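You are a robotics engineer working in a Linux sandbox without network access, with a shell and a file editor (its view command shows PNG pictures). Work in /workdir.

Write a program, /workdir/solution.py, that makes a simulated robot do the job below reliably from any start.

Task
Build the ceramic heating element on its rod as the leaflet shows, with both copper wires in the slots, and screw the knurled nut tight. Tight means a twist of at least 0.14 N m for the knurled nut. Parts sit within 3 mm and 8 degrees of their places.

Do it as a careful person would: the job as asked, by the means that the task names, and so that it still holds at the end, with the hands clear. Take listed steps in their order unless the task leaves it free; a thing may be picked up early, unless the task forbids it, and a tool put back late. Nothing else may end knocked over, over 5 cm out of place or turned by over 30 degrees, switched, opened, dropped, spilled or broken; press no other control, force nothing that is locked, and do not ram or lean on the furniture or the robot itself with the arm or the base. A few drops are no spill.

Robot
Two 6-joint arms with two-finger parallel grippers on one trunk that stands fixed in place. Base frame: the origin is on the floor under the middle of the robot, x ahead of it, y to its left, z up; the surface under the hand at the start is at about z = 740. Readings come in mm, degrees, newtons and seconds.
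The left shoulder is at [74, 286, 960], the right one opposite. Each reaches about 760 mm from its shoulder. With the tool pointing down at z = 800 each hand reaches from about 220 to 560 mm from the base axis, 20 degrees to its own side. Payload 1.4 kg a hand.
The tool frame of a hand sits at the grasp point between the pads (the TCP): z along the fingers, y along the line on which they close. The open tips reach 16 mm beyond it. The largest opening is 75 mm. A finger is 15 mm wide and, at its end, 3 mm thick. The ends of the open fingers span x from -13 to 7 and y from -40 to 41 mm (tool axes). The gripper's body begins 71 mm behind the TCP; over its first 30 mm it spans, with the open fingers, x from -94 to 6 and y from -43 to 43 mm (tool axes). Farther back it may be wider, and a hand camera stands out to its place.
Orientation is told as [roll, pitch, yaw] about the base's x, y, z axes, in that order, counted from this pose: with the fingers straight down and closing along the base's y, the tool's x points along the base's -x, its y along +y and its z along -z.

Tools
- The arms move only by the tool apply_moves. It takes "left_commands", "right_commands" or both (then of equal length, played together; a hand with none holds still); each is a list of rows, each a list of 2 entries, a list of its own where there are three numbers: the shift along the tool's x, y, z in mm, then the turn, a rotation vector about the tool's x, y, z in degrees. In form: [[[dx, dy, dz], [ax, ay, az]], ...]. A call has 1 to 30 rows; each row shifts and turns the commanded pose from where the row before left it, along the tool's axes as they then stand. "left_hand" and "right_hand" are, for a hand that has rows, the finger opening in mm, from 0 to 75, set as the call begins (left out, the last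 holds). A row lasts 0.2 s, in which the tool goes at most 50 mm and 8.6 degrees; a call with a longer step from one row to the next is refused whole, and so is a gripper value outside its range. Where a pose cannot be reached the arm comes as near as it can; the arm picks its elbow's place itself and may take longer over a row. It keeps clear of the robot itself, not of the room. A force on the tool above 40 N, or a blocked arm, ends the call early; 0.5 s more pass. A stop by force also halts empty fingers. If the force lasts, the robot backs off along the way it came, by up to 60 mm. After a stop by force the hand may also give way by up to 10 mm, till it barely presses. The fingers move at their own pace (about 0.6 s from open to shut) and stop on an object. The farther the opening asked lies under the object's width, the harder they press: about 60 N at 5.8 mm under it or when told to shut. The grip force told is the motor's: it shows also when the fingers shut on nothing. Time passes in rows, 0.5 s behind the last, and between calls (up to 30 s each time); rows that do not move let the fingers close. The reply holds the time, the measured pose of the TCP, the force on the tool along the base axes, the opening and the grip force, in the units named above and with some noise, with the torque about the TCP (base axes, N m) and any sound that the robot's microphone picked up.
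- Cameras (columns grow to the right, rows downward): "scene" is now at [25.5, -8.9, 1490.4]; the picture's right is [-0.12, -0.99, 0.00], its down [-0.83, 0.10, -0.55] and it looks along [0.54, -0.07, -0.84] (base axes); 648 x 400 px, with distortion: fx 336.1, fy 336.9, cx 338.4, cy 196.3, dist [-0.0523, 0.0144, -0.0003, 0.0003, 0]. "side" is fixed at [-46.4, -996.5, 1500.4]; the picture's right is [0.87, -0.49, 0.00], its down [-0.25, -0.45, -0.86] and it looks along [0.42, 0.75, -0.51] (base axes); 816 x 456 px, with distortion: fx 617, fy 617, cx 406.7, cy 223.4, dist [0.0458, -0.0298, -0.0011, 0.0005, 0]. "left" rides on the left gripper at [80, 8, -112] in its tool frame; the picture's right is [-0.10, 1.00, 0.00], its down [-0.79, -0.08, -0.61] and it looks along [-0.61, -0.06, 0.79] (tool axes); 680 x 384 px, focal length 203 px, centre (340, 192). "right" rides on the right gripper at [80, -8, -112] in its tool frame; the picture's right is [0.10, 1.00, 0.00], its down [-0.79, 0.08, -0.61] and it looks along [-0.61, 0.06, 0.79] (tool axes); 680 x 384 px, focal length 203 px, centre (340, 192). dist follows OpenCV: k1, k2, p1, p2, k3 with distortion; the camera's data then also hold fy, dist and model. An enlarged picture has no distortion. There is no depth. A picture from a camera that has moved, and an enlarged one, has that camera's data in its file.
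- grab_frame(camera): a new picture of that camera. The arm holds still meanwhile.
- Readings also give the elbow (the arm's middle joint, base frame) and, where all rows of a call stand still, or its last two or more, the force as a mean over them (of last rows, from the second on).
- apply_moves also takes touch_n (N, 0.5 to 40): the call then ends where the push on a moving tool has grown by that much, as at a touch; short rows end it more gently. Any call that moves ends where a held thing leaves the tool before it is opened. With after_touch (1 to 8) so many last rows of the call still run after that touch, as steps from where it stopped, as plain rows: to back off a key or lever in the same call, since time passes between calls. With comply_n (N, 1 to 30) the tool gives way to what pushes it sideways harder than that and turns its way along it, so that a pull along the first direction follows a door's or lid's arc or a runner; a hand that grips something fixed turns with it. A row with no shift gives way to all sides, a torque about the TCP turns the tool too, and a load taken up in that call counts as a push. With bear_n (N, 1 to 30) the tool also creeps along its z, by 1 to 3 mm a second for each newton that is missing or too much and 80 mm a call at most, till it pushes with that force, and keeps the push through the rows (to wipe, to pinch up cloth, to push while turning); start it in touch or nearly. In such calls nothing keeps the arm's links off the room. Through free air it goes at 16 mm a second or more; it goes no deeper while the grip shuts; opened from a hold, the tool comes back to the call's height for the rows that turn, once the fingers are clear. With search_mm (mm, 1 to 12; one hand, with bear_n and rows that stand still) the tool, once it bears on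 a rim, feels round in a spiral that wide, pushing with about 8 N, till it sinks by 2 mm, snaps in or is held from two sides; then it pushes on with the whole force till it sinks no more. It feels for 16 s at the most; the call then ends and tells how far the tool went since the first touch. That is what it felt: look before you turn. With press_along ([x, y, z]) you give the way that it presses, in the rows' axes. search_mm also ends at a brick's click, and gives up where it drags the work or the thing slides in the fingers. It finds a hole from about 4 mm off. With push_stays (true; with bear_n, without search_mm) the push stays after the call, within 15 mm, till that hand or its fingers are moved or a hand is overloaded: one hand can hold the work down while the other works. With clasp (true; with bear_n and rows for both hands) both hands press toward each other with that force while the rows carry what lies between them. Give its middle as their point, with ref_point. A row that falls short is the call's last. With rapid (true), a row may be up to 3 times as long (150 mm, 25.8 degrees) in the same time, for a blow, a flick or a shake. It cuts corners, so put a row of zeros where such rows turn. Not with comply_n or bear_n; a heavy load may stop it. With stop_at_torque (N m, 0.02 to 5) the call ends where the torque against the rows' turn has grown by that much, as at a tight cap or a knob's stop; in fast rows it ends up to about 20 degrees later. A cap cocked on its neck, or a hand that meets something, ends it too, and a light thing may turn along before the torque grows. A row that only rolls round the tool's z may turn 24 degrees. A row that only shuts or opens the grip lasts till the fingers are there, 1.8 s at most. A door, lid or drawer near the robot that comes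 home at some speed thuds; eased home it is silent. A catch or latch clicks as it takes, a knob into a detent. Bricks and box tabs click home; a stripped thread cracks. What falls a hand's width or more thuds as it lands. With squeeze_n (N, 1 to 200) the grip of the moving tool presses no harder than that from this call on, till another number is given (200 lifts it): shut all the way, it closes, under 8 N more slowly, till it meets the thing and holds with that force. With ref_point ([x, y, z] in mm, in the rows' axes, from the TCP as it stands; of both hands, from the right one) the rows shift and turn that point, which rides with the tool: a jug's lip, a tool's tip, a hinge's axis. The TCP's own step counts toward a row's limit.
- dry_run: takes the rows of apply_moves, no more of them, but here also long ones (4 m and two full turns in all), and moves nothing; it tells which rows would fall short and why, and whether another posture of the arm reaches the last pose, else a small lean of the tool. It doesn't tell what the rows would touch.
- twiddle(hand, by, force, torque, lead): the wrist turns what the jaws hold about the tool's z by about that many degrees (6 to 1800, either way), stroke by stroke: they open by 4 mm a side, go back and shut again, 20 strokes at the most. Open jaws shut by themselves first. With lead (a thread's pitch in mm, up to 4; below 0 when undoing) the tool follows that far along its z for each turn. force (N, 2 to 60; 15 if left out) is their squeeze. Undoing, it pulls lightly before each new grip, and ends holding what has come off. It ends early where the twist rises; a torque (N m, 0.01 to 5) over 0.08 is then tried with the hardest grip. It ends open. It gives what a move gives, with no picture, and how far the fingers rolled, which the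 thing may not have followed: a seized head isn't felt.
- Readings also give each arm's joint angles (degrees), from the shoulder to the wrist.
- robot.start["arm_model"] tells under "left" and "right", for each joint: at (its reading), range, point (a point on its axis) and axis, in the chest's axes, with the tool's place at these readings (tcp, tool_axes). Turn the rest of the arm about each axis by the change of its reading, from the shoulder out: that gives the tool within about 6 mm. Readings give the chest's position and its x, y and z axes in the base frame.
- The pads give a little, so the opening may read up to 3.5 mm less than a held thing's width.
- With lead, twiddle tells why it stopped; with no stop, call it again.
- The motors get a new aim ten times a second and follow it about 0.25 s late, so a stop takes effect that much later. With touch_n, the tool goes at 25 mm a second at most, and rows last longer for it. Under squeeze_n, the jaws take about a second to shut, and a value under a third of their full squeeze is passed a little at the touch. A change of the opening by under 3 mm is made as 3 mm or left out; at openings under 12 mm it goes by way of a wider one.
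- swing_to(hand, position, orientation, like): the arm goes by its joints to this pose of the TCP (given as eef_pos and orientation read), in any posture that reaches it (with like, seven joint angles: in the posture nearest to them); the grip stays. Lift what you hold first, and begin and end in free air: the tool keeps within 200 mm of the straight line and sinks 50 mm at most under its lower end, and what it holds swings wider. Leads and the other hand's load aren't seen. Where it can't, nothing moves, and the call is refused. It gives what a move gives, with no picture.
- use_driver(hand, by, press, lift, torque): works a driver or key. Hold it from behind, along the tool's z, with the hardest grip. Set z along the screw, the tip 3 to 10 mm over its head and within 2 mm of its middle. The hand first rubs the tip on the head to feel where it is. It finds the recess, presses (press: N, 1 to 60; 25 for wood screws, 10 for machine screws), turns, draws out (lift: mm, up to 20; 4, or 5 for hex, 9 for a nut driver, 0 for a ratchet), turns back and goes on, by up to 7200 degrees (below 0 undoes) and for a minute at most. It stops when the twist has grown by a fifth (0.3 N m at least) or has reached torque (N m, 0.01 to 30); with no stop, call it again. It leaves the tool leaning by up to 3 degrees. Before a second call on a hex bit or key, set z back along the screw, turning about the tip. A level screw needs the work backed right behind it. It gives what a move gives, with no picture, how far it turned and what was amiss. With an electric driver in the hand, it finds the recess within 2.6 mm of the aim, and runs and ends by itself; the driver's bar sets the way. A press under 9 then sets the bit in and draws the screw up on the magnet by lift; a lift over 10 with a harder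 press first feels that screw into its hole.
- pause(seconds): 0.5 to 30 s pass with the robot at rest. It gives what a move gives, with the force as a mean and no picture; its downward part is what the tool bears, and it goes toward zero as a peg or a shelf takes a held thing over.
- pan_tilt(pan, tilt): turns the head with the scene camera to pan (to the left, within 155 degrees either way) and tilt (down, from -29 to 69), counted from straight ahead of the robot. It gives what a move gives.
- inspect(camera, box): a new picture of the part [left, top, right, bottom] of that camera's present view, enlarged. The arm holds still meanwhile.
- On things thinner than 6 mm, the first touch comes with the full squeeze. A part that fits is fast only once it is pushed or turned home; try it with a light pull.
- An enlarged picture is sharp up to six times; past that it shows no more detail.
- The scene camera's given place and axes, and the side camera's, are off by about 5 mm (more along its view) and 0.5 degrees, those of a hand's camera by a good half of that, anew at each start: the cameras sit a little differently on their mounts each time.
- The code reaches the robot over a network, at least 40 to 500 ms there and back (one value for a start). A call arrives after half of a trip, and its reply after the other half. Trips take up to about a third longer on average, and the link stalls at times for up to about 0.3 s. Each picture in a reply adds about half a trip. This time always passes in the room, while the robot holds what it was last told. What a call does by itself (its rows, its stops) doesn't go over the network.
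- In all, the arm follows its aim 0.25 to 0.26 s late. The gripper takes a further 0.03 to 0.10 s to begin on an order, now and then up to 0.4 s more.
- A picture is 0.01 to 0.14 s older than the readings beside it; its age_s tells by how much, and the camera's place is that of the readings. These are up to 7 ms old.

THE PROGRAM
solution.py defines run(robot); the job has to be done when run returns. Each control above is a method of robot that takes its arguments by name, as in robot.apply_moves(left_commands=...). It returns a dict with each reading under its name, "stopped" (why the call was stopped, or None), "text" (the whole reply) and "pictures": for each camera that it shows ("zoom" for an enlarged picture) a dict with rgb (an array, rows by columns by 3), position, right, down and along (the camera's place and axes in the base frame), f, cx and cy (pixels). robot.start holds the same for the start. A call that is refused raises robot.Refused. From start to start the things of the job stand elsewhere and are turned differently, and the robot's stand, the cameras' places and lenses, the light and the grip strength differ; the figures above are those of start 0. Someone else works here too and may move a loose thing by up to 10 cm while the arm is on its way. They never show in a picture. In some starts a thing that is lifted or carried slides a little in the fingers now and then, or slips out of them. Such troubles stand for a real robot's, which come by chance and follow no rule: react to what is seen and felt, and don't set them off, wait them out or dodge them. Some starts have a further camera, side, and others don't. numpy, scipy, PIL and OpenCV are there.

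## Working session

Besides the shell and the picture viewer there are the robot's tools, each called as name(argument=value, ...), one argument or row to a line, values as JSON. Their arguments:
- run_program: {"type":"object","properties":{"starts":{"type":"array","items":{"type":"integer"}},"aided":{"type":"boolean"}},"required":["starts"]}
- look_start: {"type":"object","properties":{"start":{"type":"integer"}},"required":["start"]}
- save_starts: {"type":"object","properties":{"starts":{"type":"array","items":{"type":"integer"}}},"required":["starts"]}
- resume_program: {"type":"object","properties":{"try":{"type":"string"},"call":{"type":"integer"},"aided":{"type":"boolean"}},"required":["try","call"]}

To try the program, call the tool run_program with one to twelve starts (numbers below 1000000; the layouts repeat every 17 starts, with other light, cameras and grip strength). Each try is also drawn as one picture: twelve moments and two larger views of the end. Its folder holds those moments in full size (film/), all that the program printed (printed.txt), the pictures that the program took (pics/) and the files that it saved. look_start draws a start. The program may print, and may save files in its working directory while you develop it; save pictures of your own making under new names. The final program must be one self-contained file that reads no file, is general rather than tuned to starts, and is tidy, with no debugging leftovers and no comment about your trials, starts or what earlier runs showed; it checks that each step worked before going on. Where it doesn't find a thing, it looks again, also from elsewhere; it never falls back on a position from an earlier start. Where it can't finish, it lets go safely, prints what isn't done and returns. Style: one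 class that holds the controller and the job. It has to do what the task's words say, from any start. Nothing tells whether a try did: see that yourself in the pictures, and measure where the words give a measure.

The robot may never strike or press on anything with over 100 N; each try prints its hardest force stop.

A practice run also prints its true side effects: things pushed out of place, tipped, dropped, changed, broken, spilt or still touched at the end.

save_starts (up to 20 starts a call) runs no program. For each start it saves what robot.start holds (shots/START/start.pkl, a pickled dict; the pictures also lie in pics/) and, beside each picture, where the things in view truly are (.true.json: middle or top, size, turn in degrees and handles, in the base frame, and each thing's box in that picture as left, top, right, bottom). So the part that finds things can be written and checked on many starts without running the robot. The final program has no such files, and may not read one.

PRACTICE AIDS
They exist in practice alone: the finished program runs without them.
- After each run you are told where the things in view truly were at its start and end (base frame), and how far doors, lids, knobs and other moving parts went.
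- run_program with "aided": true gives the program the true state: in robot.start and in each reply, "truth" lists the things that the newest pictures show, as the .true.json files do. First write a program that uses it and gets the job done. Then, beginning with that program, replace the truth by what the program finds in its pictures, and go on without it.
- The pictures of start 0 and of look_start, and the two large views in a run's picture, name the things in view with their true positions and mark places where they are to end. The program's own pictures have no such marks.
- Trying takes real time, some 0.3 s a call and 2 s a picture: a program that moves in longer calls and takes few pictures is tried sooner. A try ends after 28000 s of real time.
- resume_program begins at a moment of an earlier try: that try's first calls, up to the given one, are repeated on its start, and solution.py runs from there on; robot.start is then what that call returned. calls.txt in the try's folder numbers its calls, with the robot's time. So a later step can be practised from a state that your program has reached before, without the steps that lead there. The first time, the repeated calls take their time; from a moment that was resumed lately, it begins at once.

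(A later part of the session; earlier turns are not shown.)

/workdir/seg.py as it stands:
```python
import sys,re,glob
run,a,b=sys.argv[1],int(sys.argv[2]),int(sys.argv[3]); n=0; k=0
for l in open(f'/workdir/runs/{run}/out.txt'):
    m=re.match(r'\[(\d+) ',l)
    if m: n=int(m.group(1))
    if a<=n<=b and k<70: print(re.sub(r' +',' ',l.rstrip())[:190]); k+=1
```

View /workdir/pics/m1.png

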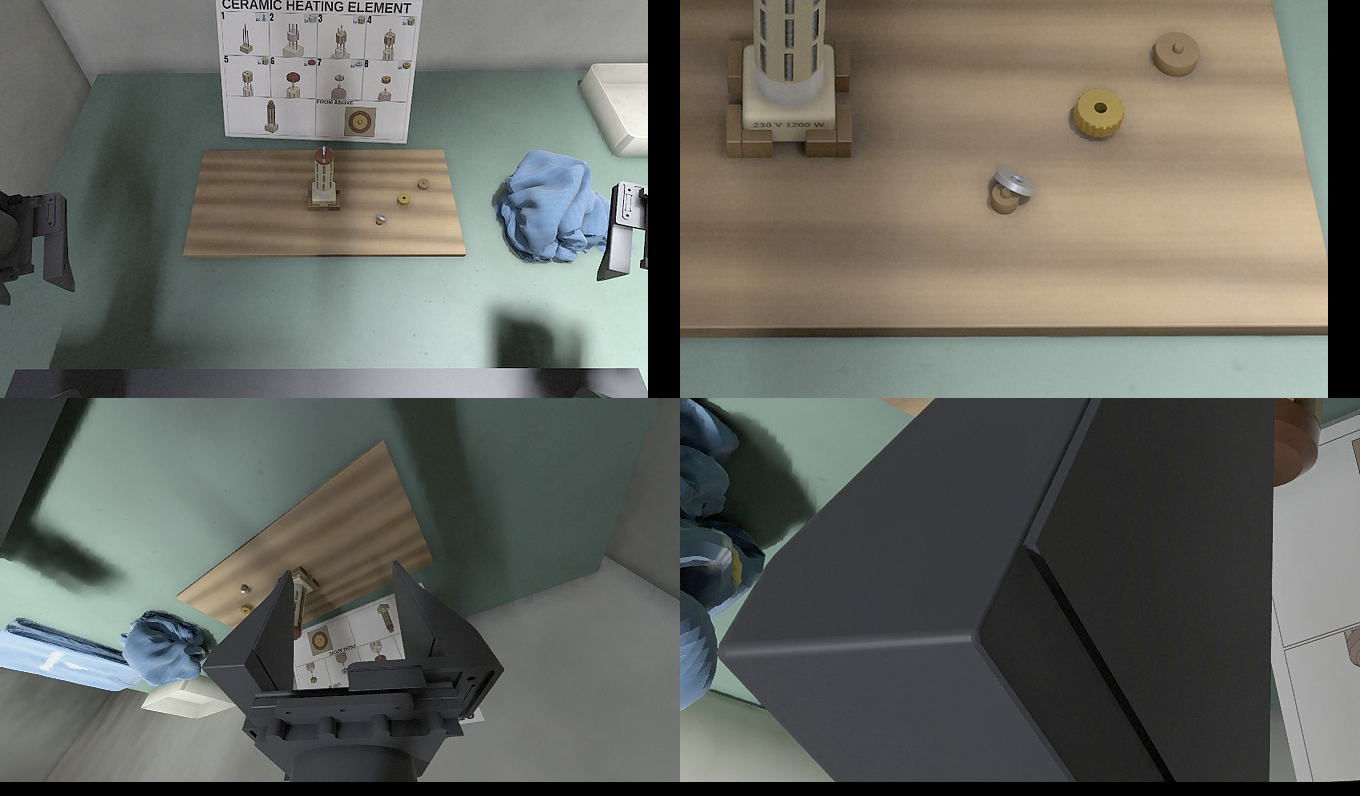

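```bash
cd /workdir && python3 seg.py 028_start236 270 350 | sed 's/  */ /g' | cut -c1-170 | grep -vE "found.* 0\.[45]" | grep -E "bobbin|Setb"; echo; python3 seg.py 028_start223 75 125 | sed 's/  */ /g' | cut -c1-170 | grep -E "spacer|Setb"; echo; python3 seg.py 028_start223 628 650 | sed 's/  */ /g' | cut -c1-170 | grep -vE "found"; echo;  python3 seg.py 028_start230 255 330 | sed 's/  */ /g' | cut -c1-170 | grep -vE "found|lower|settle" | head -30
```

```text
[282 455s] PLAN wound bobbin [486. 304. 771.] left REGRASP yaw -79 lean 24 cost 9.0 [ 3. -0. 10.] 8.3
[284 475s] sight l bobbin 30 sc 0.30 ag 0.17 [ 14.6 11.8 -18.2 6.3 -2.5 4.3] grip [30.7 16.8 70.4] gap 56.0 [(488, 308, 769, -155, 90)]
Setback: the wound bobbin is not where it was
[289 482s] SEAT wound bobbin 0.41 off 16.1 [-12.1 -0.8 -10.7 1.1 2.1 2.1] [(520, 50, 842, 91, 0)] [(520, 50, 833, -90, 0)]
[291 482s] found wound bobbin 0.64 [495. 309. 758.] tilt 87 [(488, 308, 769, -155, 90)]
[292 482s] found wound bobbin 0.68 [489. 305. 767.] tilt 87 [(488, 308, 769, -155, 90)]
[304 482s] found wound bobbin 0.68 [488. 305. 769.] tilt 93 [(488, 308, 769, -155, 90)]
[306 482s] found wound bobbin 0.68 [489. 306. 766.] tilt 93 [(488, 308, 769, -155, 90)]
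[313 482s] PLAN wound bobbin [486. 304. 771.] left REGRASP yaw 0 lean 0 cost 13.9 [ 4. 0. 12.] 7.0
[315 619s] sight l bobbin 30 sc 0.80 ag 0.75 [ 6.4 8.7 -13.2 -4.2 -5.9 -5.6] grip [ 2.7 -6.8 74.2] gap 56.2 [(488, 308, 769, -155, 90)]
[318 624s] sight l bobbin 8 sc 0.81 ag 0.73 [-2.5 4.6 1.5 0.4 -0.5 0. ] grip [-4.4 -0. 42.8] gap 56.2 [(488, 308, 769, -155, 90)]
[320 628s] sight l bobbin 8 sc 0.82 ag 0.75 [ 0.1 0.7 0.1 0.1 -0. 0. ] grip [-0.2 1.6 46.2] gap 56.2 [(488, 308, 769, -155, 90)]
[325 641s] sight l bobbin 8 sc 0.82 ag 0.72 [-3.4 1.1 -0.4 -0. 0. 0. ] grip [ 2.6 1. 11.1] gap 56.2 [(488, 308, 769, -155, 90)]
[328 645s] sight l bobbin 8 sc 0.72 ag 0.65 [ 1.1 0.4 0.2 -0.4 1. -0.4] grip [ 2.6 -0.2 11. ] gap 34.4 [(486, 308, 816, -155, 90)]
[337 659s] SEAT wound bobbin 0.42 off 16.1 [-11.9 -0.8 -10.9 1.1 2.2 2. ] [(520, 50, 842, 91, 0)] [(520, 50, 833, -90, 0)]
[339 659s] found wound bobbin 0.7 [494. 268. 756.] tilt 0 [(489, 267, 766, 72, 180)]
[350 659s] PLAN wound bobbin [488. 264. 766.] left direct yaw -48 lean 46 cost 0.0 [ 3. -0. 10.] 1.6

[85 189s] PLAN cold spacer [530. 23. 770.] right REGRASP yaw 47 lean 42 cost 9.9 [ 3. 0. 10.] 3.9
[87 228s] sight r spacer 30 sc 0.91 ag 0.87 [-3. -2.5 5.7 2.6 2.1 0.1] grip [40.5 1.7 39.9] gap 55.5 [(531, 26, 770, -53, 90)]
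[90 234s] sight r spacer 8 sc 0.90 ag 0.89 [ 0.5 -0.4 0.7 0.1 0.1 -0. ] grip [25.1 0.6 33. ] gap 55.5 [(531, 26, 770, -53, 90)]
[95 248s] sight r spacer 8 sc 0.84 ag 0.84 [ 1.6 -0.9 -0.3 -0.1 0.1 -0. ] grip [ 2.7 -1.8 11.2] gap 55.5 [(531, 26, 770, -53, 90)]
[98 253s] sight r spacer 8 sc 0.63 ag 0.59 [-1.8 0.8 0.6 -1.6 -0.8 0.4] grip [ 3.3 0. 10.4] gap 34.4 [(525, 25, 809, -52, 92)]
[109 274s] SEAT cold spacer 0.01 off 8.5 [ 0.5 8.5 -0.3 -6.2 6.5 26.2] [(485, -326, 763, -144, 180)] [(520, -100, 833, -90, 0)]
[112 274s] found cold spacer 0.78 [ 491. -335. 761.] tilt 1 [(485, -326, 763, -144, 180)]

[628 1376s] SURVEY [('sher', 314, -230, 742), (' nut', 396, -271, 759)]
[629 1376s] PLAN thick washer [ 314. -230. 742.] right direct yaw 82 lean 46 cost 8.1 [ 5. -0. 14.] 3.4
[631 1392s] sight r washer 30 sc 0.67 ag 0.72 [-6.4 6.7 4.8 3.1 1.4 -0. ] grip [28.2 12.3 47.9] gap 42.2 [(456, -211, 900, -90, 1)]
[633 1398s] settle 1 True [ 1.1 -0.1 -0.9 -0. -0.2 0.1]
[634 1398s] sight r washer 8 sc 0.65 ag 0.52 [ 0.7 -2.6 -0.2 -0.6 0.2 0. ] grip [18.7 0.2 22.3] gap 42.2 [(456, -211, 900, -90, 1)]
[635 1403s] settle 1 True [ 1. 0.3 0.5 -0. -0.1 0.1]
[636 1403s] sight r washer 8 sc 0.75 ag 0.60 [ 0.6 -0.6 -0.1 0.3 -0.2 -0. ] grip [ 6.3 0.5 13.8] gap 42.2 [(456, -211, 900, -90, 1)]
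[639 1407s] sight r washer 8 sc 0.71 ag 0.59 [ 0.5 -0. -0. -0.3 -0. 0. ] grip [ 6.3 -0. 13.8] gap 20.5 [(308, -223, 793, 57, 179)]
[641 1412s] sight r washer 8 sc 0.71 ag 0.67 [-0. -0. -0. 0. -0. 0.] grip [ 6.3 -0. 13.8] gap 20.5 [(523, -101, 954, -3, 177)]
[642 1412s] rod fit 0.69 [-2.1 1. 0.1 2.1 1.9 -2.7]
[645 1423s] settle 2 True [-1. -0.2 -1.1 -0. 0.2 0.1]
[646 1423s] sight r washer 8 sc 0.20 ag 0.14 [ 1.3 -3.8 -1.3 -1.2 -0.1 0. ] grip [ 7.2 -4.1 14.5] gap 20.5 [(485, -110, 878, 127, 159)]
Setback: the thick washer does not show in the fingers
 !! sound 647 heard: thud
 !! stopped 648 apply_moves stopped in row 1 (right hand): the held thing left the tool; the commanded pose is now the measured one

[256 703s] sight l bobbin 30 sc 0.51 ag 0.47 [-13.9 3.8 25.4 154.5 0. 63.8] grip [16.7 10.4 31.2] gap 55.8 [(357, 143, 758, 88, 90)]
[257 703s] PLAN wound bobbin [632. 43. 766.] left REGRASP yaw -42 lean 46 cost 7.0 [ 3. 0. 10.] 10.4
[259 713s] sight l bobbin 30 sc 0.86 ag 0.82 [-0.7 -3.6 1.6 0.6 1. -1.4] grip [35.9 4.6 45.3] gap 55.8 [(638, 38, 766, 132, 0)]
[266 734s] sight l bobbin 8 sc 0.84 ag 0.81 [-0.5 -1.8 0.7 -0.1 -0.1 -0.1] grip [23.4 -0.5 28.8] gap 55.8 [(638, 38, 766, 132, 0)]
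[269 740s] sight l bobbin 8 sc 0.83 ag 0.80 [ 0.2 -1.1 -0.2 0. 0. -0.1] grip [ 2.2 -0.5 11.2] gap 55.8 [(638, 38, 766, 132, 0)]
[272 746s] sight l bobbin 8 sc 0.78 ag 0.74 [ 0.1 0.2 0. 0.1 -0. 0.1] grip [ 2.2 -0.2 11.2] gap 35.1 [(633, 40, 804, 132, 2)]
[272 746s] SET DOWN
[283 766s] SEAT wound bobbin 0.33 off 14.7 [-11.4 -1.5 -9.2 2.7 -3.1 -0.2] [(520, 49, 814, 88, 0)] [(520, 49, 833, -90, 0)]
[283 766s] STEP 2
[303 766s] SURVEY [('sher', 366, 154, 751), ('bbin', 475, 272, 766), (' nut', 462, -221, 753), ('disc', 547, -152, 767)]
[304 766s] PLAN wound bobbin [475. 272. 766.] left direct yaw -22 lean 46 cost 0.0 [ 3. 0. 10.] 1.6
[306 888s] sight l bobbin 30 sc 0.73 ag 0.74 [-2.7 -1.3 -1.5 1. 1.4 -1.4] grip [32.5 2.3 37. ] gap 56.1 [(480, 271, 766, 97, 0)]
[309 894s] sight l bobbin 8 sc 0.74 ag 0.78 [ 0.5 2. 0.3 -0.2 -0. 0. ] grip [23.2 0.4 28.1] gap 56.1 [(480, 271, 766, 97, 0)]
[314 907s] sight l bobbin 8 sc 0.77 ag 0.77 [ 0.5 -1.4 0.1 0. 0.1 -0.2] grip [ 1.1 -1.6 10.9] gap 56.1 [(480, 271, 766, 97, 0)]
[316 912s] sight l bobbin 8 sc 0.75 ag 0.75 [-0.2 -0.1 -0.1 0. -0. -0. ] grip [ 2.8 0.6 10.3] gap 56.1 [(480, 271, 766, 97, 0)]
[319 917s] sight l bobbin 8 sc 0.68 ag 0.69 [-0.4 -0.6 0.1 0.2 0.1 0.2] grip [ 2.8 -0.1 10.1] gap 34.5 [(475, 270, 812, 97, 1)]
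[321 921s] sight l bobbin 8 sc 0.65 ag 0.72 [ 0.2 0.1 -0. 0.1 -0. 0.9] grip [ 2.8 0.1 10.2] gap 34.5 [(515, 50, 955, 91, 1)]
[322 921s] rod fit 0.72 [-1.2 -2.4 0.8 0.7 0.9 -2.3]
[326 932s] sight l bobbin 8 sc 0.66 ag 0.74 [-0. 0. 0. -0. 0. 0.1] grip [ 2.8 0.1 10.2] gap 34.5 [(519, 50, 937, 88, 0)]
[327 932s] rod fit 0.73 [ 0.2 -1.7 0.5 0.5 0.9 -2.4]
[328 932s] rod fit 0.63 [ 0.3 -1.7 0.6 0.5 0.9 -2.4]
[328 932s] tip moved [0. 0. 0.1] az -32 err(fwd,left,up) [-0.7 -0.6 -0.1] (520, 49, 833, -90, 0)
```

```bash
cd /workdir && ls && wc -l dev/p*.py && cat final.py && cat mk.sh && cat dev/full.py
```

```text
bak
blob.py
data
dev
ev.sh
final.py
mk.sh
mos.py
out.txt
pics
runs
seg.py
shots
solution.py
start0
   87 dev/p1_geom.py
   76 dev/p2_arm.py
  489 dev/p3_vision.py
  242 dev/p4_control.py
  140 dev/p5_survey.py
  371 dev/p6_stack.py
  137 dev/p7_nut.py
   10 dev/p9_run.py
 1552 total
import glob,re
s=''.join(open(f).read() for f in sorted(glob.glob('/workdir/dev/p[0-9]_*.py')))
s=re.sub(r'\n    def note_(fit|seat|rod|sight)\(self, \*a\): pass\n','',s)
s=re.sub(r' +self\.note_(fit|seat|rod|sight)\(.*\)\n','',s)
open('/workdir/solution.py','w').write(s)
compile(s,'solution.py','exec')
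for i,l in enumerate(s.split('\n')):
    if len(l)>120: print('LONG',i+1,l[:60])
print(len(s.split('\n')),'lines')
cat dev/p[0-9]_*.py dev/spy.py "$@" > solution.py
def run(robot):
    s=Dev(Spy(robot)); finish(s,s.work)
```

```bash
cd /workdir && cat dev/p1_geom.py dev/p2_arm.py
```

```text
"""Builds a ceramic heating element: stacks its parts on the rod and screws the knurled nut tight.

The scene camera finds the parts. The hands' cameras fit the parts' known shapes to the edges in enlarged
pictures, so that grasping and threading go by what is seen, not by the arms' readings.
Lengths are in mm and angles in degrees; poses are 4 x 4 matrices in the base frame.
"""

from functools import partial
from itertools import product
from types import SimpleNamespace as Record

import cv2
import numpy as np
from scipy.spatial.transform import Rotation

UP = np.array([0.0, 0.0, 1.0])


# ---------------------------------------------------------------- poses

def turn(degrees):
    """Rotation matrix of a rotation vector in degrees."""
    return cv2.Rodrigues(np.radians(np.asarray(degrees, float)))[0]


def turn_of(matrix):
    """Rotation vector in degrees of a rotation matrix."""
    return Rotation.from_matrix(matrix[:3, :3]).as_rotvec(degrees=True)


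def frame(origin=(0, 0, 0), axes=None):
    """4 x 4 pose from a place and a rotation matrix."""
    pose = np.eye(4)
    pose[:3, 3] = origin
    if axes is not None:
        pose[:3, :3] = axes
    return pose


def spin(degrees):
    return frame(axes=turn([0, 0, degrees]))


def inverse(pose):
    return frame(-pose[:3, :3].T @ pose[:3, 3], pose[:3, :3].T)


def place(pose, points):
    return np.asarray(points, float) @ pose[:3, :3].T + pose[:3, 3]


def nudged(pose, shift=(0, 0, 0), degrees=(0, 0, 0)):
    """The pose shifted, and turned about its own origin, along the base axes."""
    return frame(pose[:3, 3] + shift, turn(degrees) @ pose[:3, :3])


def difference(pose, other):
    """Shift and turn (base axes) that lead from `other` to `pose`."""
    return np.r_[pose[:3, 3] - other[:3, 3], turn_of(pose[:3, :3] @ other[:3, :3].T)]


def length(vector):
    return np.linalg.norm(vector, axis=-1)


def unit(vector):
    return vector / np.maximum(length(vector), 1e-9)[..., None]


def angle(a, b):
    return np.degrees(np.arccos(np.clip(unit(a) @ unit(b), -1, 1)))


def swing(a, b):
    """Shortest rotation that takes direction a to direction b."""
    axis = np.cross(a, b)
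    if length(axis) < 1e-9:
        axis = np.cross(a, [0.6, 0.8, 0.0])
    return turn(unit(axis) * angle(a, b))


def heading(vector):
    return np.degrees(np.arctan2(vector[1], vector[0]))


def wrapped(degrees, period=360.0):
    return (degrees + period / 2) % period - period / 2


def tool_axes(yaw, lean):
    """Axes of a tool that points down, leaned forward along the heading `yaw`."""
    return turn([0, 0, yaw]) @ turn([0, -lean, 0]) @ np.diag([-1.0, 1.0, -1.0])


def route(corners, pace):
    """Poses along straight lines through `corners`, at most `pace` mm and 8 degrees apart."""
    poses = []
    for start, end in zip(corners, corners[1:]):
        way = difference(end, start)
        count = int(max(length(way[:3]) / pace, length(way[3:]) / 8)) + 1
        poses += [nudged(start, way[:3] * i / count, way[3:] * i / count) for i in range(1, count + 1)]
    return poses


# ---------------------------------------------------------------- arms

SPARE_REACH = 8.0


def arm_of(model, chest):
    """Kinematic data, in the base frame, of the joints that can move."""
    limits = np.array(model["range"], float)
    used = limits[:, 1] > limits[:, 0]
    axes = Rotation.from_matrix(np.array(model["tool_axes"]).T).as_matrix()
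    return Record(used=used, limits=limits[used], rest=np.array(model["at"])[used],
                  points=place(chest, model["point"])[used],
                  axes=unit(np.array(model["axis"])[used] @ chest[:3, :3].T),
                  tool=chest @ frame(model["tcp"], axes), offset=np.zeros(3), squint=np.zeros(3))


def chain(arm, joints):
    """Tool poses, joint axes and joint points for rows of joint angles."""
    joints = np.atleast_2d(joints)
    link = np.tile(np.eye(4), (len(joints), 1, 1))
    axes, points = [], []
    for axis, point, moved in zip(arm.axes, arm.points, np.radians(joints - arm.rest).T):
        axes.append(link[:, :3, :3] @ axis)
        points.append(link[:, :3, :3] @ point + link[:, :3, 3])
        step = np.tile(np.eye(4), (len(joints), 1, 1))
        step[:, :3, :3] = Rotation.from_rotvec(moved[:, None] * axis).as_matrix()
        step[:, :3, 3] = point - step[:, :3, :3] @ point
        link = link @ step
    return link @ arm.tool, np.stack(axes, 1), np.stack(points, 1)


def solve(arm, poses):
    """Joint angles for each pose, and the room that the arm has there.

    That is the least of the joints' degrees from their limits and the mm that it can stretch with some to spare.
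    """
    poses = np.reshape(poses, (-1, 4, 4))
    wrist = poses[:, :3, 3] - 150 * poses[:, :3, 2] - arm.points[0]
    joints = np.tile([0.0, 25.0, 100.0, 20.0, 90.0, 0.0], (len(poses), 1))
    joints[:, 0] = np.degrees(np.arctan2(wrist[:, 1], wrist[:, 0]))
    for _ in range(20):
        tool, axes, points = chain(arm, joints)
        twist = Rotation.from_matrix(poses[:, :3, :3] @ tool[:, :3, :3].transpose(0, 2, 1))
        error = np.hstack([poses[:, :3, 3] - tool[:, :3, 3], 200 * twist.as_rotvec()])
        if length(error).max() < 0.01:
            break
        slopes = np.dstack([np.cross(axes, tool[:, None, :3, 3] - points), 200 * axes])
        normal = slopes @ slopes.transpose(0, 2, 1) + 20 * np.eye(6)
        step = np.degrees(np.linalg.solve(normal, slopes @ error[..., None])[..., 0])
        joints += step / np.maximum(1, np.abs(step).max(1, keepdims=True) / 25)
        joints = np.clip(joints, *arm.limits.T)
    stretch = length(np.diff(arm.points[1:4], axis=0)).sum() - length(points[:, 3] - points[:, 1])
    room = np.c_[joints - arm.limits[:, 0], arm.limits[:, 1] - joints, stretch - SPARE_REACH].min(1)
    return joints, np.where(length(error) < 0.5, room, -99)


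def strain(room):
    """The cost of a pose in which the arm has this much room."""
    return np.maximum(0, 25 - room) ** 2 / 90
```

```bash
cd /workdir && cat dev/p3_vision.py
```

```text
# ---------------------------------------------------------------- shapes

SLOT_HALF_ANGLE = np.radians(15.0)
SLOT_FLOOR = 10.3
ROD_LENGTH = 136.0
ROD_RADIUS = 2.9
WIRE_OFFSET = 13.78
WIRE_RADIUS = 1.56
WIRE_DROP = 33.8
THREAD_LENGTH = 21.8
HEAD_HEIGHT = 162.0
POST_HEIGHT = 9.0
BOARD = np.array([270.0, 130.0, 12.0])
# The table, the board, the head's holder and its base: half length, half width, and height above the board.
SLABS = np.array([(np.inf, np.inf, -BOARD[2]), (*BOARD[:2], 0), (33, 33, 12), (24.5, 24.5, HEAD_HEIGHT - ROD_LENGTH)])
TABLE_HEIGHT = 740.0


def solid(profile, rims=None, slots=False, windows=False, at=(0, 0, 0)):
    """A turned body. `profile` holds (radius, z) from top to bottom; `rims` are its sharp edges.

    A body without any only hides what lies behind it.
    """
    return Record(profile=np.array(profile, float), slots=slots, windows=windows,
                  rims=range(len(profile)) if rims is None else rims, at=np.array(at, float))


def kind_of(name, height, radius, colour, body, flips=True, waist=0.0):
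    """A kind of part. One that `flips` may go on the rod with either face up; it is held at its `waist`."""
    return Record(name=name, height=height, radius=radius, tint=np.array(colour), model=[body], slots=body.slots,
                  flips=flips, waist=waist)


SPACER = kind_of("cold spacer", 22, 18.0, (0.0, 0.02),
                 solid([(3.6, 11), (18, 11), (18, -11), (3.6, -11)], slots=True))
BOBBIN = kind_of("wound bobbin", 28, 18.0, (0.08, 0.23),
                 solid([(3.6, 14), (18, 14), (18, -14), (3.6, -14)], slots=True, windows=True))
DISC = kind_of("end disc", 12, 18.0, (0.48, 0.3),
               solid([(3.5, 5.95), (13.95, 5.95), (17.8, 1.9), (17.8, -5.95), (3.5, -5.95)]), False, -2.0)
WASHER = kind_of("thick washer", 4, 11.0, (0.0, 0.0),
                 solid([(4.3, 2), (10.7, 2), (11, 1.7), (11, -1.7), (10.7, -2), (4.3, -2)], range(4)))
NUT = kind_of("knurled nut", 14, 13.0, (0.19, 0.74),
              solid([(3.3, 6.95), (11.75, 6.95), (12.6, 6.05), (12.6, -2.75), (11.75, -3.2), (7, -3.2), (7, -6.85),
                     (3.3, -6.85)], (0, 1, 2, 3, 5, 6, 7)), False, 1.7)
COVERED_DISC = DISC.model + [solid([(0, 10.3), (12, 10.3), (12, 5.9), (0, 5.9)], ())]
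ORDER = [SPACER, BOBBIN, BOBBIN, BOBBIN, DISC, WASHER, NUT]
KINDS = [SPACER, BOBBIN, DISC, WASHER, NUT]
FLIP = frame(axes=turn([180, 0, 0]))


def overturn(kind):
    """The move that turns a part upside down about its waist."""
    return frame(2 * kind.waist * UP) @ FLIP


def extent(kind, pose):
    """How far a part in this pose reaches sideways, and up or down, from its middle."""
    cosine = min(1.0, abs(pose[2, 2]))
    sine, half = np.sqrt(1 - cosine ** 2), kind.height / 2
    return np.hypot(kind.radius, half * sine), half * cosine + kind.radius * sine


def levelled(kind, pose):
    """The pose with the part's upper face counted as its top, and made level if it nearly is."""
    if kind.flips and pose[2, 2] < 0:
        pose = pose @ FLIP
    if abs(pose[2, 2]) < np.cos(np.radians(13)):
        return pose
    return frame(pose[:3, 3], swing(pose[:3, 2], UP * np.sign(pose[2, 2])) @ pose[:3, :3])


def head_model(bare):
    """The top `bare` mm of the rod and its wires. The origin is the rod's tip, the wires lie on x."""
    levels = [0, -1.65, -min(THREAD_LENGTH, bare - 0.1), -bare]
    rod = solid([(0, 0), *zip([2.0] + [ROD_RADIUS] * 3, levels), (0, -bare)],
                (1, 3) if bare > THREAD_LENGTH + 2 else (1,))
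    if bare < WIRE_DROP + 10:
        return [rod]
    wire = [(0, -WIRE_DROP), (0.7, -WIRE_DROP), (WIRE_RADIUS, -WIRE_DROP - 1.7), (WIRE_RADIUS, -bare), (0, -bare)]
    return [rod] + [solid(wire, (1,), at=(side * WIRE_OFFSET, 0, 0)) for side in (1, -1)]


def bare_rod(stacked):
    """How much of the rod stands free above the first so many parts."""
    return ROD_LENGTH - sum(kind.height for kind in ORDER[:stacked])


def stack_model(stacked):
    """The free end of the rod, and below it the topmost wide part."""
    count = min(stacked, ORDER.index(WASHER))
    top = ORDER[count - 1]
    bodies = COVERED_DISC if count < stacked else top.model if count else []
    middle = -UP * (bare_rod(count) + top.height / 2)
    return head_model(bare_rod(stacked)) + [solid(body.profile, body.rims, body.slots, at=middle) for body in bodies]


def inside(body, points):
    local = points - body.at
    radius, z = np.hypot(local[..., 0], local[..., 1]), local[..., 2]
    wall = body.profile[1:-1][::-1]
    outer = np.interp(z, wall[:, 1] + np.arange(len(wall)) * 1e-6, wall[:, 0])
    hit = (z > wall[0, 1] + 0.05) & (z < wall[-1, 1] - 0.05)
    hit &= (radius < outer - 0.05) & (radius > body.profile[:, 0].min() + 0.05)
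    if body.slots:
        beside = np.abs(local[..., 1]) > np.abs(local[..., 0]) * np.tan(SLOT_HALF_ANGLE) + 0.05
        hit &= (radius < SLOT_FLOOR - 0.05) | beside
    return hit


def polar(radius, phi, z):
    return np.array([radius * np.cos(phi), radius * np.sin(phi), z])


def segment(start, end, count):
    """Points and tangents along a straight edge."""
    share = (np.arange(count)[:, None] + 0.5) / count
    return np.hstack([start + (end - start) * share, np.tile(unit(end - start), (count, 1))])


def arc(radius, z, first, last, count):
    """Points and tangents along a level arc."""
    phi = first + (last - first) * (np.arange(count) + 0.5) / count
    return np.c_[radius * np.cos(phi), radius * np.sin(phi), np.full(count, z), -np.sin(phi), np.cos(phi), 0 * phi]


def fixed_edges(body):
    """The sharp edges of a body."""
    found, half = [], SLOT_HALF_ANGLE
    for radius, z in body.profile[list(body.rims)]:
        if not (body.slots and radius > SLOT_FLOOR):
            found.append(arc(radius, z, 0, 2 * np.pi, max(24, int(6.3 * radius))))
            continue
        for middle in (0, np.pi):
            found.append(arc(radius, z, middle + half, middle + np.pi - half, 45))
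            found.append(arc(SLOT_FLOOR, z, middle - half, middle + half, 5))
            found += [segment(polar(SLOT_FLOOR, phi, z), polar(radius, phi, z), 7)
                      for phi in (middle - half, middle + half)]
    radius, top, bottom = body.profile[:, 0].max(), body.profile[0, 1], body.profile[-1, 1]
    if body.slots:
        found += [segment(polar(radius, phi, top), polar(radius, phi, bottom), int(top - bottom))
                  for phi in (-half, half, np.pi - half, np.pi + half)]
    if body.windows:
        for middle in np.radians([45, 90, 135, 225, 270, 315]):
            found += [segment(polar(radius, phi, 11.8), polar(radius, phi, -11.8), 10)
                      for phi in (middle - 0.12, middle + 0.12)]
            found += [arc(radius, z, middle - 0.08, middle + 0.08, 2) for z in (11.8, -11.8)]
    return np.vstack(found)


def fingertips(gap):
    """The outline of the open fingers' ends as their own camera sees it, in the tool's frame."""
    body = solid([(0, 0)] * 4)
    corners = np.array([(-4, 0, 15.4), (5, -0.15, 14.6), (5, 2.7, 16), (5, 6, -2)]) + [0, gap / 2, 0]
    body.sharp = np.vstack([segment(start * [1, side, 1], end * [1, side, 1], 12)
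                            for side in (1, -1) for start, end in zip(corners, corners[1:])])
    return [body]


def edges(body, eye):
    """Sharp edges and silhouettes of a body as seen from `eye`: rows of point and tangent."""
    if not hasattr(body, "sharp"):
        body.sharp = fixed_edges(body)
    found, eye = [body.sharp], eye - body.at
    for (r1, z1), (r2, z2) in zip(body.profile[1:-2], body.profile[2:-1]):
        if z1 - z2 < 1.2:
            continue
        cosine = (r1 + (r2 - r1) * (eye[2] - z1) / (z2 - z1)) / length(eye[:2])
        for side in (1, -1) if abs(cosine) < 0.98 else ():
            phi = np.arctan2(eye[1], eye[0]) + side * np.arccos(cosine)
            if not (body.slots and abs(np.sin(phi)) < np.sin(SLOT_HALF_ANGLE)):
                found.append(segment(polar(r1, phi, z1), polar(r2, phi, z2), int(np.clip(z1 - z2, 8, 70))))
    return np.vstack(found) + np.r_[body.at, 0, 0, 0]


# ---------------------------------------------------------------- fitting shapes to pictures

RAY_STEPS = np.array([0.3, 0.7, 1.3, 2, 3, 4.5, 6, 8, 10, 13, 16, 20, 24, 28, 33, 39, 46])
FAINT_EDGE = 0.04
SEEN = 0.42
SURE = 0.66


def view_of(picture):
    left, _, right = np.linalg.svd(np.array([picture["right"], picture["down"], picture["along"]], float))
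    rgb = picture["rgb"].astype(np.float32)
    return Record(eye=np.array(picture["position"], float), axes=left @ right, f=picture["f"],
                  centre=np.array([picture["cx"], picture["cy"]]) - 0.5, size=np.array(rgb.shape[1::-1]),
                  rgb=cv2.GaussianBlur(rgb, (0, 0), 0.8), fields={}, screens=[])


def project(view, points):
    local = (points - view.eye) @ view.axes.T
    return view.centre + view.f * local[..., :2] / local[..., 2:]


def ray(view, pixels):
    plane = (np.asarray(pixels, float) - view.centre) / view.f
    return unit(plane @ view.axes[:2] + view.axes[2])


def outline(view, model, pose):
    """The model's edge points that the view shows: their places, pixels and picture normals."""
    eye = place(inverse(pose), view.eye)
    found = np.vstack([edges(body, eye) for body in model if len(body.rims)])
    sight = found[:, None, :3] + unit(eye - found[:, :3])[:, None] * RAY_STEPS[:, None]
    hidden = np.any([inside(body, sight).any(1) for body in model], 0)
    for test, where in view.screens:
        hidden |= test(place(inverse(where) @ pose, sight)).any(1)
    points = place(pose, found[:, :3])
    pixels = project(view, points)
    along = unit(project(view, points + 0.05 * found[:, 3:] @ pose[:3, :3].T) - pixels)
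    shown = ~hidden & np.all((pixels > 3) & (pixels < view.size - 4), 1)
    return points[shown], pixels[shown], along[shown, ::-1] * [-1, 1]


def nearest_edges(view, pixels, normals, reach):
    """Distance along each normal to the likeliest edge within `reach` pixels, and its weight."""
    steps = np.arange(-reach - 1, reach + 1.01, 0.5)
    colours = 0
    for aside in (-2, 0, 2):
        spots = pixels[:, None] + steps[:, None] * normals[:, None] + aside * normals[:, None, ::-1] * [1, -1]
        colours = colours + cv2.remap(view.rgb, spots.astype(np.float32), None, cv2.INTER_LINEAR,
                                      borderMode=cv2.BORDER_REPLICATE) / 3
    slope = length(colours[:, 2:] - colours[:, :-2]) / (colours.mean((1, 2))[:, None] + 10)
    steps, middle = steps[2:-2], slope[:, 1:-1]
    merit = (middle >= slope[:, :-2]) & (middle > slope[:, 2:])
    merit = merit * np.sqrt(middle) * np.exp(-(steps / reach) ** 2)
    best, row = merit.argmax(1), np.arange(len(pixels))
    before, peak, after = slope[row, best], slope[row, best + 1], slope[row, best + 2]
    distance = steps[best] + 0.25 * (before - after) / np.minimum(before - 2 * peak + after, -1e-9)
    found = merit.max(1) > 0
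    return np.where(found, distance, 0), found * peak ** 2 / (peak ** 2 + FAINT_EDGE ** 2)


def refine(view, model, pose, doubt, reaches=(8, 5, 3, 2, 2, 2)):
    """Fit the pose to the edges in the view.

    `doubt` tells how far it may be off: in mm, in degrees and, where that differs, in mm of depth.
    """
    spring, expected = np.diag(10 / np.repeat(doubt[:2], 3) ** 2), pose
    sight = unit(pose[:3, 3] - view.eye)
    spring[:3, :3] += np.outer(sight, sight) * (10 / doubt[2 % len(doubt)] ** 2 - spring[0, 0])
    for reach in reaches:
        points, pixels, normals = outline(view, model, pose)
        if len(points) < 20:
            return Record(pose=pose, score=0.0)
        local = (points - view.eye) @ view.axes.T
        depth = local[:, 2:]
        pull = np.hstack([normals, -(normals * local[:, :2]).sum(1, keepdims=True) / depth])
        pull = pull * view.f / depth @ view.axes
        slopes = np.hstack([pull, np.radians(np.cross(points - pose[:3, 3], pull))])
        distance, weight = nearest_edges(view, pixels, normals, reach)
        step, back = np.zeros(6), spring @ difference(expected, pose)
        for slack in reach * np.array([0.8, 0.8, 0.5, 0.5, 0.5, 0.5]):
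            trust = weight / (1 + ((distance - slopes @ step) / slack) ** 2) ** 2
            step = np.linalg.solve(slopes.T * trust @ slopes + spring, slopes.T @ (trust * distance) + back)
        pose = nudged(pose, step[:3], step[3:])
    return Record(pose=pose, score=float(np.mean(weight * np.exp(-(distance - slopes @ step) ** 2))))


def edge_field(view, shrink):
    """Strength and doubled direction of the picture's edges, at a reduced size."""
    if shrink not in view.fields:
        level = np.log(view.rgb + 10)
        gx, gy = cv2.Sobel(level, -1, 1, 0) / 8, cv2.Sobel(level, -1, 0, 1) / 8
        xx, yy, xy = (gx * gx).sum(2), (gy * gy).sum(2), (gx * gy).sum(2)
        field = np.dstack([xx - yy, 2 * xy]) / (xx + yy + FAINT_EDGE ** 2)[..., None]
        view.fields[shrink] = cv2.GaussianBlur(field, (0, 0), 0.8 * shrink)[::shrink, ::shrink]
    return view.fields[shrink]


def doubled(normals):
    """Directions at twice the angle, so that opposite ones become the same."""
    return np.c_[normals[:, 0] ** 2 - normals[:, 1] ** 2, 2 * normals[:, 0] * normals[:, 1]]


def sweep(view, model, pose, reach, shrink=2):
    """Slide the model's outline up to `reach` mm across the picture, to where it lies on edges."""
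    _, pixels, normals = outline(view, model, pose)
    if len(pixels) < 20:
        return Record(pose=pose, score=0.0)
    margin = int(reach * view.f / length(pose[:3, 3] - view.eye) / shrink) + 1
    cells = np.round(pixels / shrink).astype(int)
    low, high = cells.min(0), cells.max(0) + 1
    field = np.pad(edge_field(view, shrink), ((margin, margin), (margin, margin), (0, 0)))
    pattern = np.zeros((*(high - low)[::-1], field.shape[2]), np.float32)
    layers = np.c_[doubled(normals), np.ones(len(cells))][:, :field.shape[2]]
    np.add.at(pattern, tuple((cells - low).T[::-1]), layers / len(cells))
    window = field[low[1]:high[1] + 2 * margin, low[0]:high[0] + 2 * margin]
    _, score, _, at = cv2.minMaxLoc(cv2.matchTemplate(window, pattern, cv2.TM_CCORR))
    aim = ray(view, project(view, pose[:3, 3]) + (np.array(at) - margin) * shrink)
    about_eye = frame(view.eye, swing(pose[:3, 3] - view.eye, aim)) @ frame(-view.eye)
    return Record(pose=about_eye @ pose, score=score)


def score_of(fit):
    return fit.score


def locate(view, model, guesses, reach, doubt, tries=3, merit=score_of):
    """Best fit of the model within `reach` mm of any of the guessed poses."""
    swept = []
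    for guess in guesses:
        sight = guess[:3, 3] - view.eye
        count = min(5, int(min(reach, 2 * doubt[2 % len(doubt)]) / length(sight) / 0.04 + 0.5))
        swept += [sweep(view, model, nudged(guess, sight * 0.04 * k), reach) for k in range(-count, count + 1)]
    swept.sort(key=lambda fit: -fit.score)
    return max((refine(view, model, fit.pose, doubt) for fit in swept[:tries]), key=merit)


def agreement(view, kind, fit):
    """How well the picture's edges run along all of a part's outline, from 0 to 1.

    Each direction counts alike, and inner edges as much as outer ones: a straight line or a plain ring will not do.
    """
    points, pixels, normals = outline(view, kind.model, fit.pose)
    field = edge_field(view, 1)[tuple(np.round(pixels).astype(int).T[::-1])][:, :2]
    inner = length(place(inverse(fit.pose), points)[:, :2]) < 0.85 * kind.radius
    groups = np.maximum(0, np.vstack([doubled(normals).T, -doubled(normals).T])) ** 2
    groups = np.vstack([groups * inner, groups * ~inner])
    sizes = groups.sum(1) + 0.1
    matches = groups @ (field * doubled(normals)).sum(1) / sizes
    return np.average(np.sqrt(np.maximum(0, matches)), weights=0.08 + sizes / (sizes + 3)) ** 2


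def outdo(view, kind, fit, doubt):
    """The best of a fit and its look-alikes: the part with its slots elsewhere, or upside down."""
    rivals = [refine(view, kind.model, fit.pose @ spin(degrees), doubt, (4, 3, 2, 2))
              for degrees in range(15, 180 * kind.slots, 15)]
    if not kind.flips:
        rivals.append(locate(view, kind.model, [fit.pose @ overturn(kind)], 5, doubt))
    return max([fit, *rivals], key=lambda rival: rival.score + (1 if kind.slots else 3) * agreement(view, kind, rival))


def keep_turn(kind, pose, earlier):
    """A round part's turn about its axis cannot be seen: it keeps the one it had."""
    if kind.slots:
        return pose
    return frame(pose[:3, 3], swing(earlier[:3, 2], pose[:3, 2]) @ earlier[:3, :3])


# ---------------------------------------------------------------- searching the table

WOOD = np.array([0.19, 0.3])
GLARE = 235
MAP_CELL = 2.0
MAP = np.mgrid[220:820:MAP_CELL, -560:560:MAP_CELL, 0:1][..., 0].transpose(1, 2, 0)


def tint(rgb):
    """A colour without its brightness: the log ratios of red to green and of green to blue."""
    level = np.log(rgb + 6.0)
    return level[..., :2] - level[..., 1:]


def shows(view, point, margin):
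    """Whether the view shows the point with `margin` mm to spare all round."""
    depth, pixel = (point - view.eye) @ view.axes[2], project(view, point)
    return depth > 0 and min(*pixel, *(view.size - pixel)) > margin * view.f / depth


def colours_at(view, points):
    pixels = project(view, points).astype(np.float32)
    return cv2.remap(view.rgb, pixels, None, cv2.INTER_LINEAR, borderMode=cv2.BORDER_REPLICATE)


def off_tint(kind, rgb):
    """How far colours are from a part's, from 0 to 1. What is overexposed may be paler than the part."""
    palest = kind.tint * np.where(rgb.max(-1, keepdims=True) > GLARE, 0.6, 1)
    return np.interp(length(tint(rgb) - np.clip(tint(rgb), palest, kind.tint)), [0.12, 0.3], [0, 1])


def cut_out(view, kind):
    """The view with a third layer in its edge fields, which keeps a swept outline on the part's colour."""
    astray = cv2.erode(cv2.blur(off_tint(kind, view.rgb).astype(np.float32), (3, 3)), np.ones((7, 7)))
    fields = {shrink: np.dstack([edge_field(view, shrink), -astray[::shrink, ::shrink]]) for shrink in (1, 2)}
    return Record(**{**vars(view), "fields": fields})


def stain(view, kind, pose):
    """The share of a part in this pose that the view shows in another colour than the part's."""
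    rings = np.array([arc(radius - 1.8, z - 1.2 * np.sign(z), 0, 2 * np.pi, 100)[:, :3]
                      for radius, z in kind.model[0].profile if radius > 10])
    return off_tint(kind, cv2.blur(colours_at(view, place(pose, rings)), (5, 1))).mean()


def has_tint(view, kind, spot, reach):
    """Whether a patch of the part's colour lies within `reach` mm of `spot`."""
    steps = np.linspace(-reach, reach, 25)
    patch = spot + steps[:, None, None] * view.axes[0] + steps[:, None] * view.axes[1]
    return np.sum(off_tint(kind, colours_at(view, patch)) < 0.06) > 20


def find_board(view):
    """Best fit of the board's top, with x along its length and y away from the robot.

    In light and in shade, the wood is redder than the table all along its edge.
    """
    places = MAP + UP * (TABLE_HEIGHT + BOARD[2])
    redness = tint(colours_at(view, places))[..., 0]
    cells = MAP_CELL * np.mgrid[-160:161, -160:161].transpose(1, 2, 0)

    def fit_at(yaw):
        axes = turn([0, 0, yaw])
        depth = (BOARD[:2] - np.abs(cells @ axes[:2, :2])).min(-1)
        band = depth * np.exp(-(depth / 9) ** 2)
        band /= np.where(band > 0, band[band > 0].sum(), -band[band < 0].sum())
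        _, contrast, _, at = cv2.minMaxLoc(cv2.filter2D(redness, -1, band))
        return Record(pose=frame(places[at[::-1]], axes), score=contrast)

    rough = max(map(fit_at, range(-180, 0, 3)), key=score_of)
    return max(map(fit_at, heading(rough.pose[:3, 0]) + np.linspace(-2, 2, 9)), key=score_of)


def balanced(view, head):
    """The view without the colour cast that it shows on the board."""
    wood = place(head, [(x, y, -HEAD_HEIGHT) for x in range(-260, 261, 10) for y in range(-120, 121, 10)])
    wood = [spot for spot in wood if shows(view, spot, 0)]
    if len(wood) > 30:
        red, yellow = np.median(tint(colours_at(view, np.array([wood]))), (0, 1)) - WOOD
        view.rgb *= np.exp([-red, 0, yellow])
    return view


def peaks(view, places, strength, least):
    """The places in view where `strength` has a peak, the strongest first."""
    found = (strength > least) & (strength == cv2.dilate(strength, np.ones((17, 17))))
    return [spot for spot in places[found][np.argsort(-strength[found])] if shows(view, spot, 0)]


def changed_spots(view, earlier):
    """Places that an earlier view showed otherwise."""
    places = MAP + UP * (TABLE_HEIGHT + 20)
    change = np.log(colours_at(view, places) + 15) - np.log(colours_at(earlier, places) + 15)
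    change = length(cv2.GaussianBlur(change, (0, 0), 1) - cv2.GaussianBlur(change, (0, 0), 15))
    return peaks(view, places, cv2.GaussianBlur(change, (0, 0), 3), 0.07)


def round_spots(view):
    """Places where edges close round something of a part's size."""
    places = MAP + UP * (TABLE_HEIGHT + 25)
    gx, gy = np.gradient(np.log(colours_at(view, places) + 10), axis=(0, 1))
    field = ((gx + 1j * gy) ** 2).sum(2) / ((gx * gx + gy * gy).sum(2) + FAINT_EDGE ** 2)
    x, y = MAP_CELL * np.mgrid[-16:17, -16:17]
    phi, roundness = np.arctan2(y, x), 0
    for radius in (11, 13, 16, 19, 22):
        sectors = []
        for middle in np.radians(np.arange(0, 360, 60)):
            weight = np.exp(-((np.hypot(x, y) - radius) / 2.5) ** 2) * np.maximum(0, np.cos(phi - middle)) ** 2
            sectors.append(cv2.filter2D(field.real, -1, weight * np.cos(2 * phi) / weight.sum())
                           + cv2.filter2D(field.imag, -1, weight * np.sin(2 * phi) / weight.sum()))
        roundness = np.maximum(roundness, np.sort(sectors, 0)[:4].mean(0))
    return peaks(view, places, roundness, 0.12)


def stances(kind, tilts):
    """Turns that put a part's axis at these angles from where it was."""
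    return [frame(axes=turn([0, 0, bearing]) @ turn([0, tilt, 0]) @ turn([0, 0, spin - bearing]))
            for tilt in tilts for bearing in range(0, 360 if tilt % 180 else 1, 30)
            for spin in range(0, 180 if kind.slots else 1, 36 if tilt else 20)]


def likeness(view, kind, fit):
    """How well edges and colour bear out a fit: about 0.7 for the part itself, under 0.5 for other things."""
    knurl = 0.12 * (kind is NUT)  # it frays the nut's outline
    return (fit.score + 3 * agreement(view, kind, fit)) / 4 + knurl - 0.5 * stain(view, kind, fit.pose)


def best_stance(view, kind, pose, tilts, reach):
    """Best fit of a part within `reach` mm of the pose, and tilted from it by one of `tilts`."""
    guesses, merit = [pose @ stance for stance in stances(kind, tilts)], partial(likeness, view, kind)
    fit = locate(view, kind.model, guesses, reach, (10, 15, 3), 8 if kind.slots else 30, merit)
    fit = outdo(view, kind, fit, (10, 8, 3))
    return Record(kind=kind, pose=fit.pose, score=merit(fit))


def recognise(view, kind, spot, reach):
    """Best fit of a part within `reach` mm of `spot`, however it may lie."""
    view = cut_out(view, kind)
    standing = best_stance(view, kind, frame(spot), (0,), reach)
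    if standing.score > SURE:
        return standing
    tilts = (25, 45, 67, 90) if kind.flips else (25, 45, 67, 90, 115, 145, 180)
    lying = best_stance(view, kind, frame(spot), tilts, reach)
    if lying.score > 0.2:
        lying = max(lying, best_stance(view, kind, lying.pose, (0, 18), 6), key=score_of)
    return standing if standing.score > lying.score - 0.04 else lying
```

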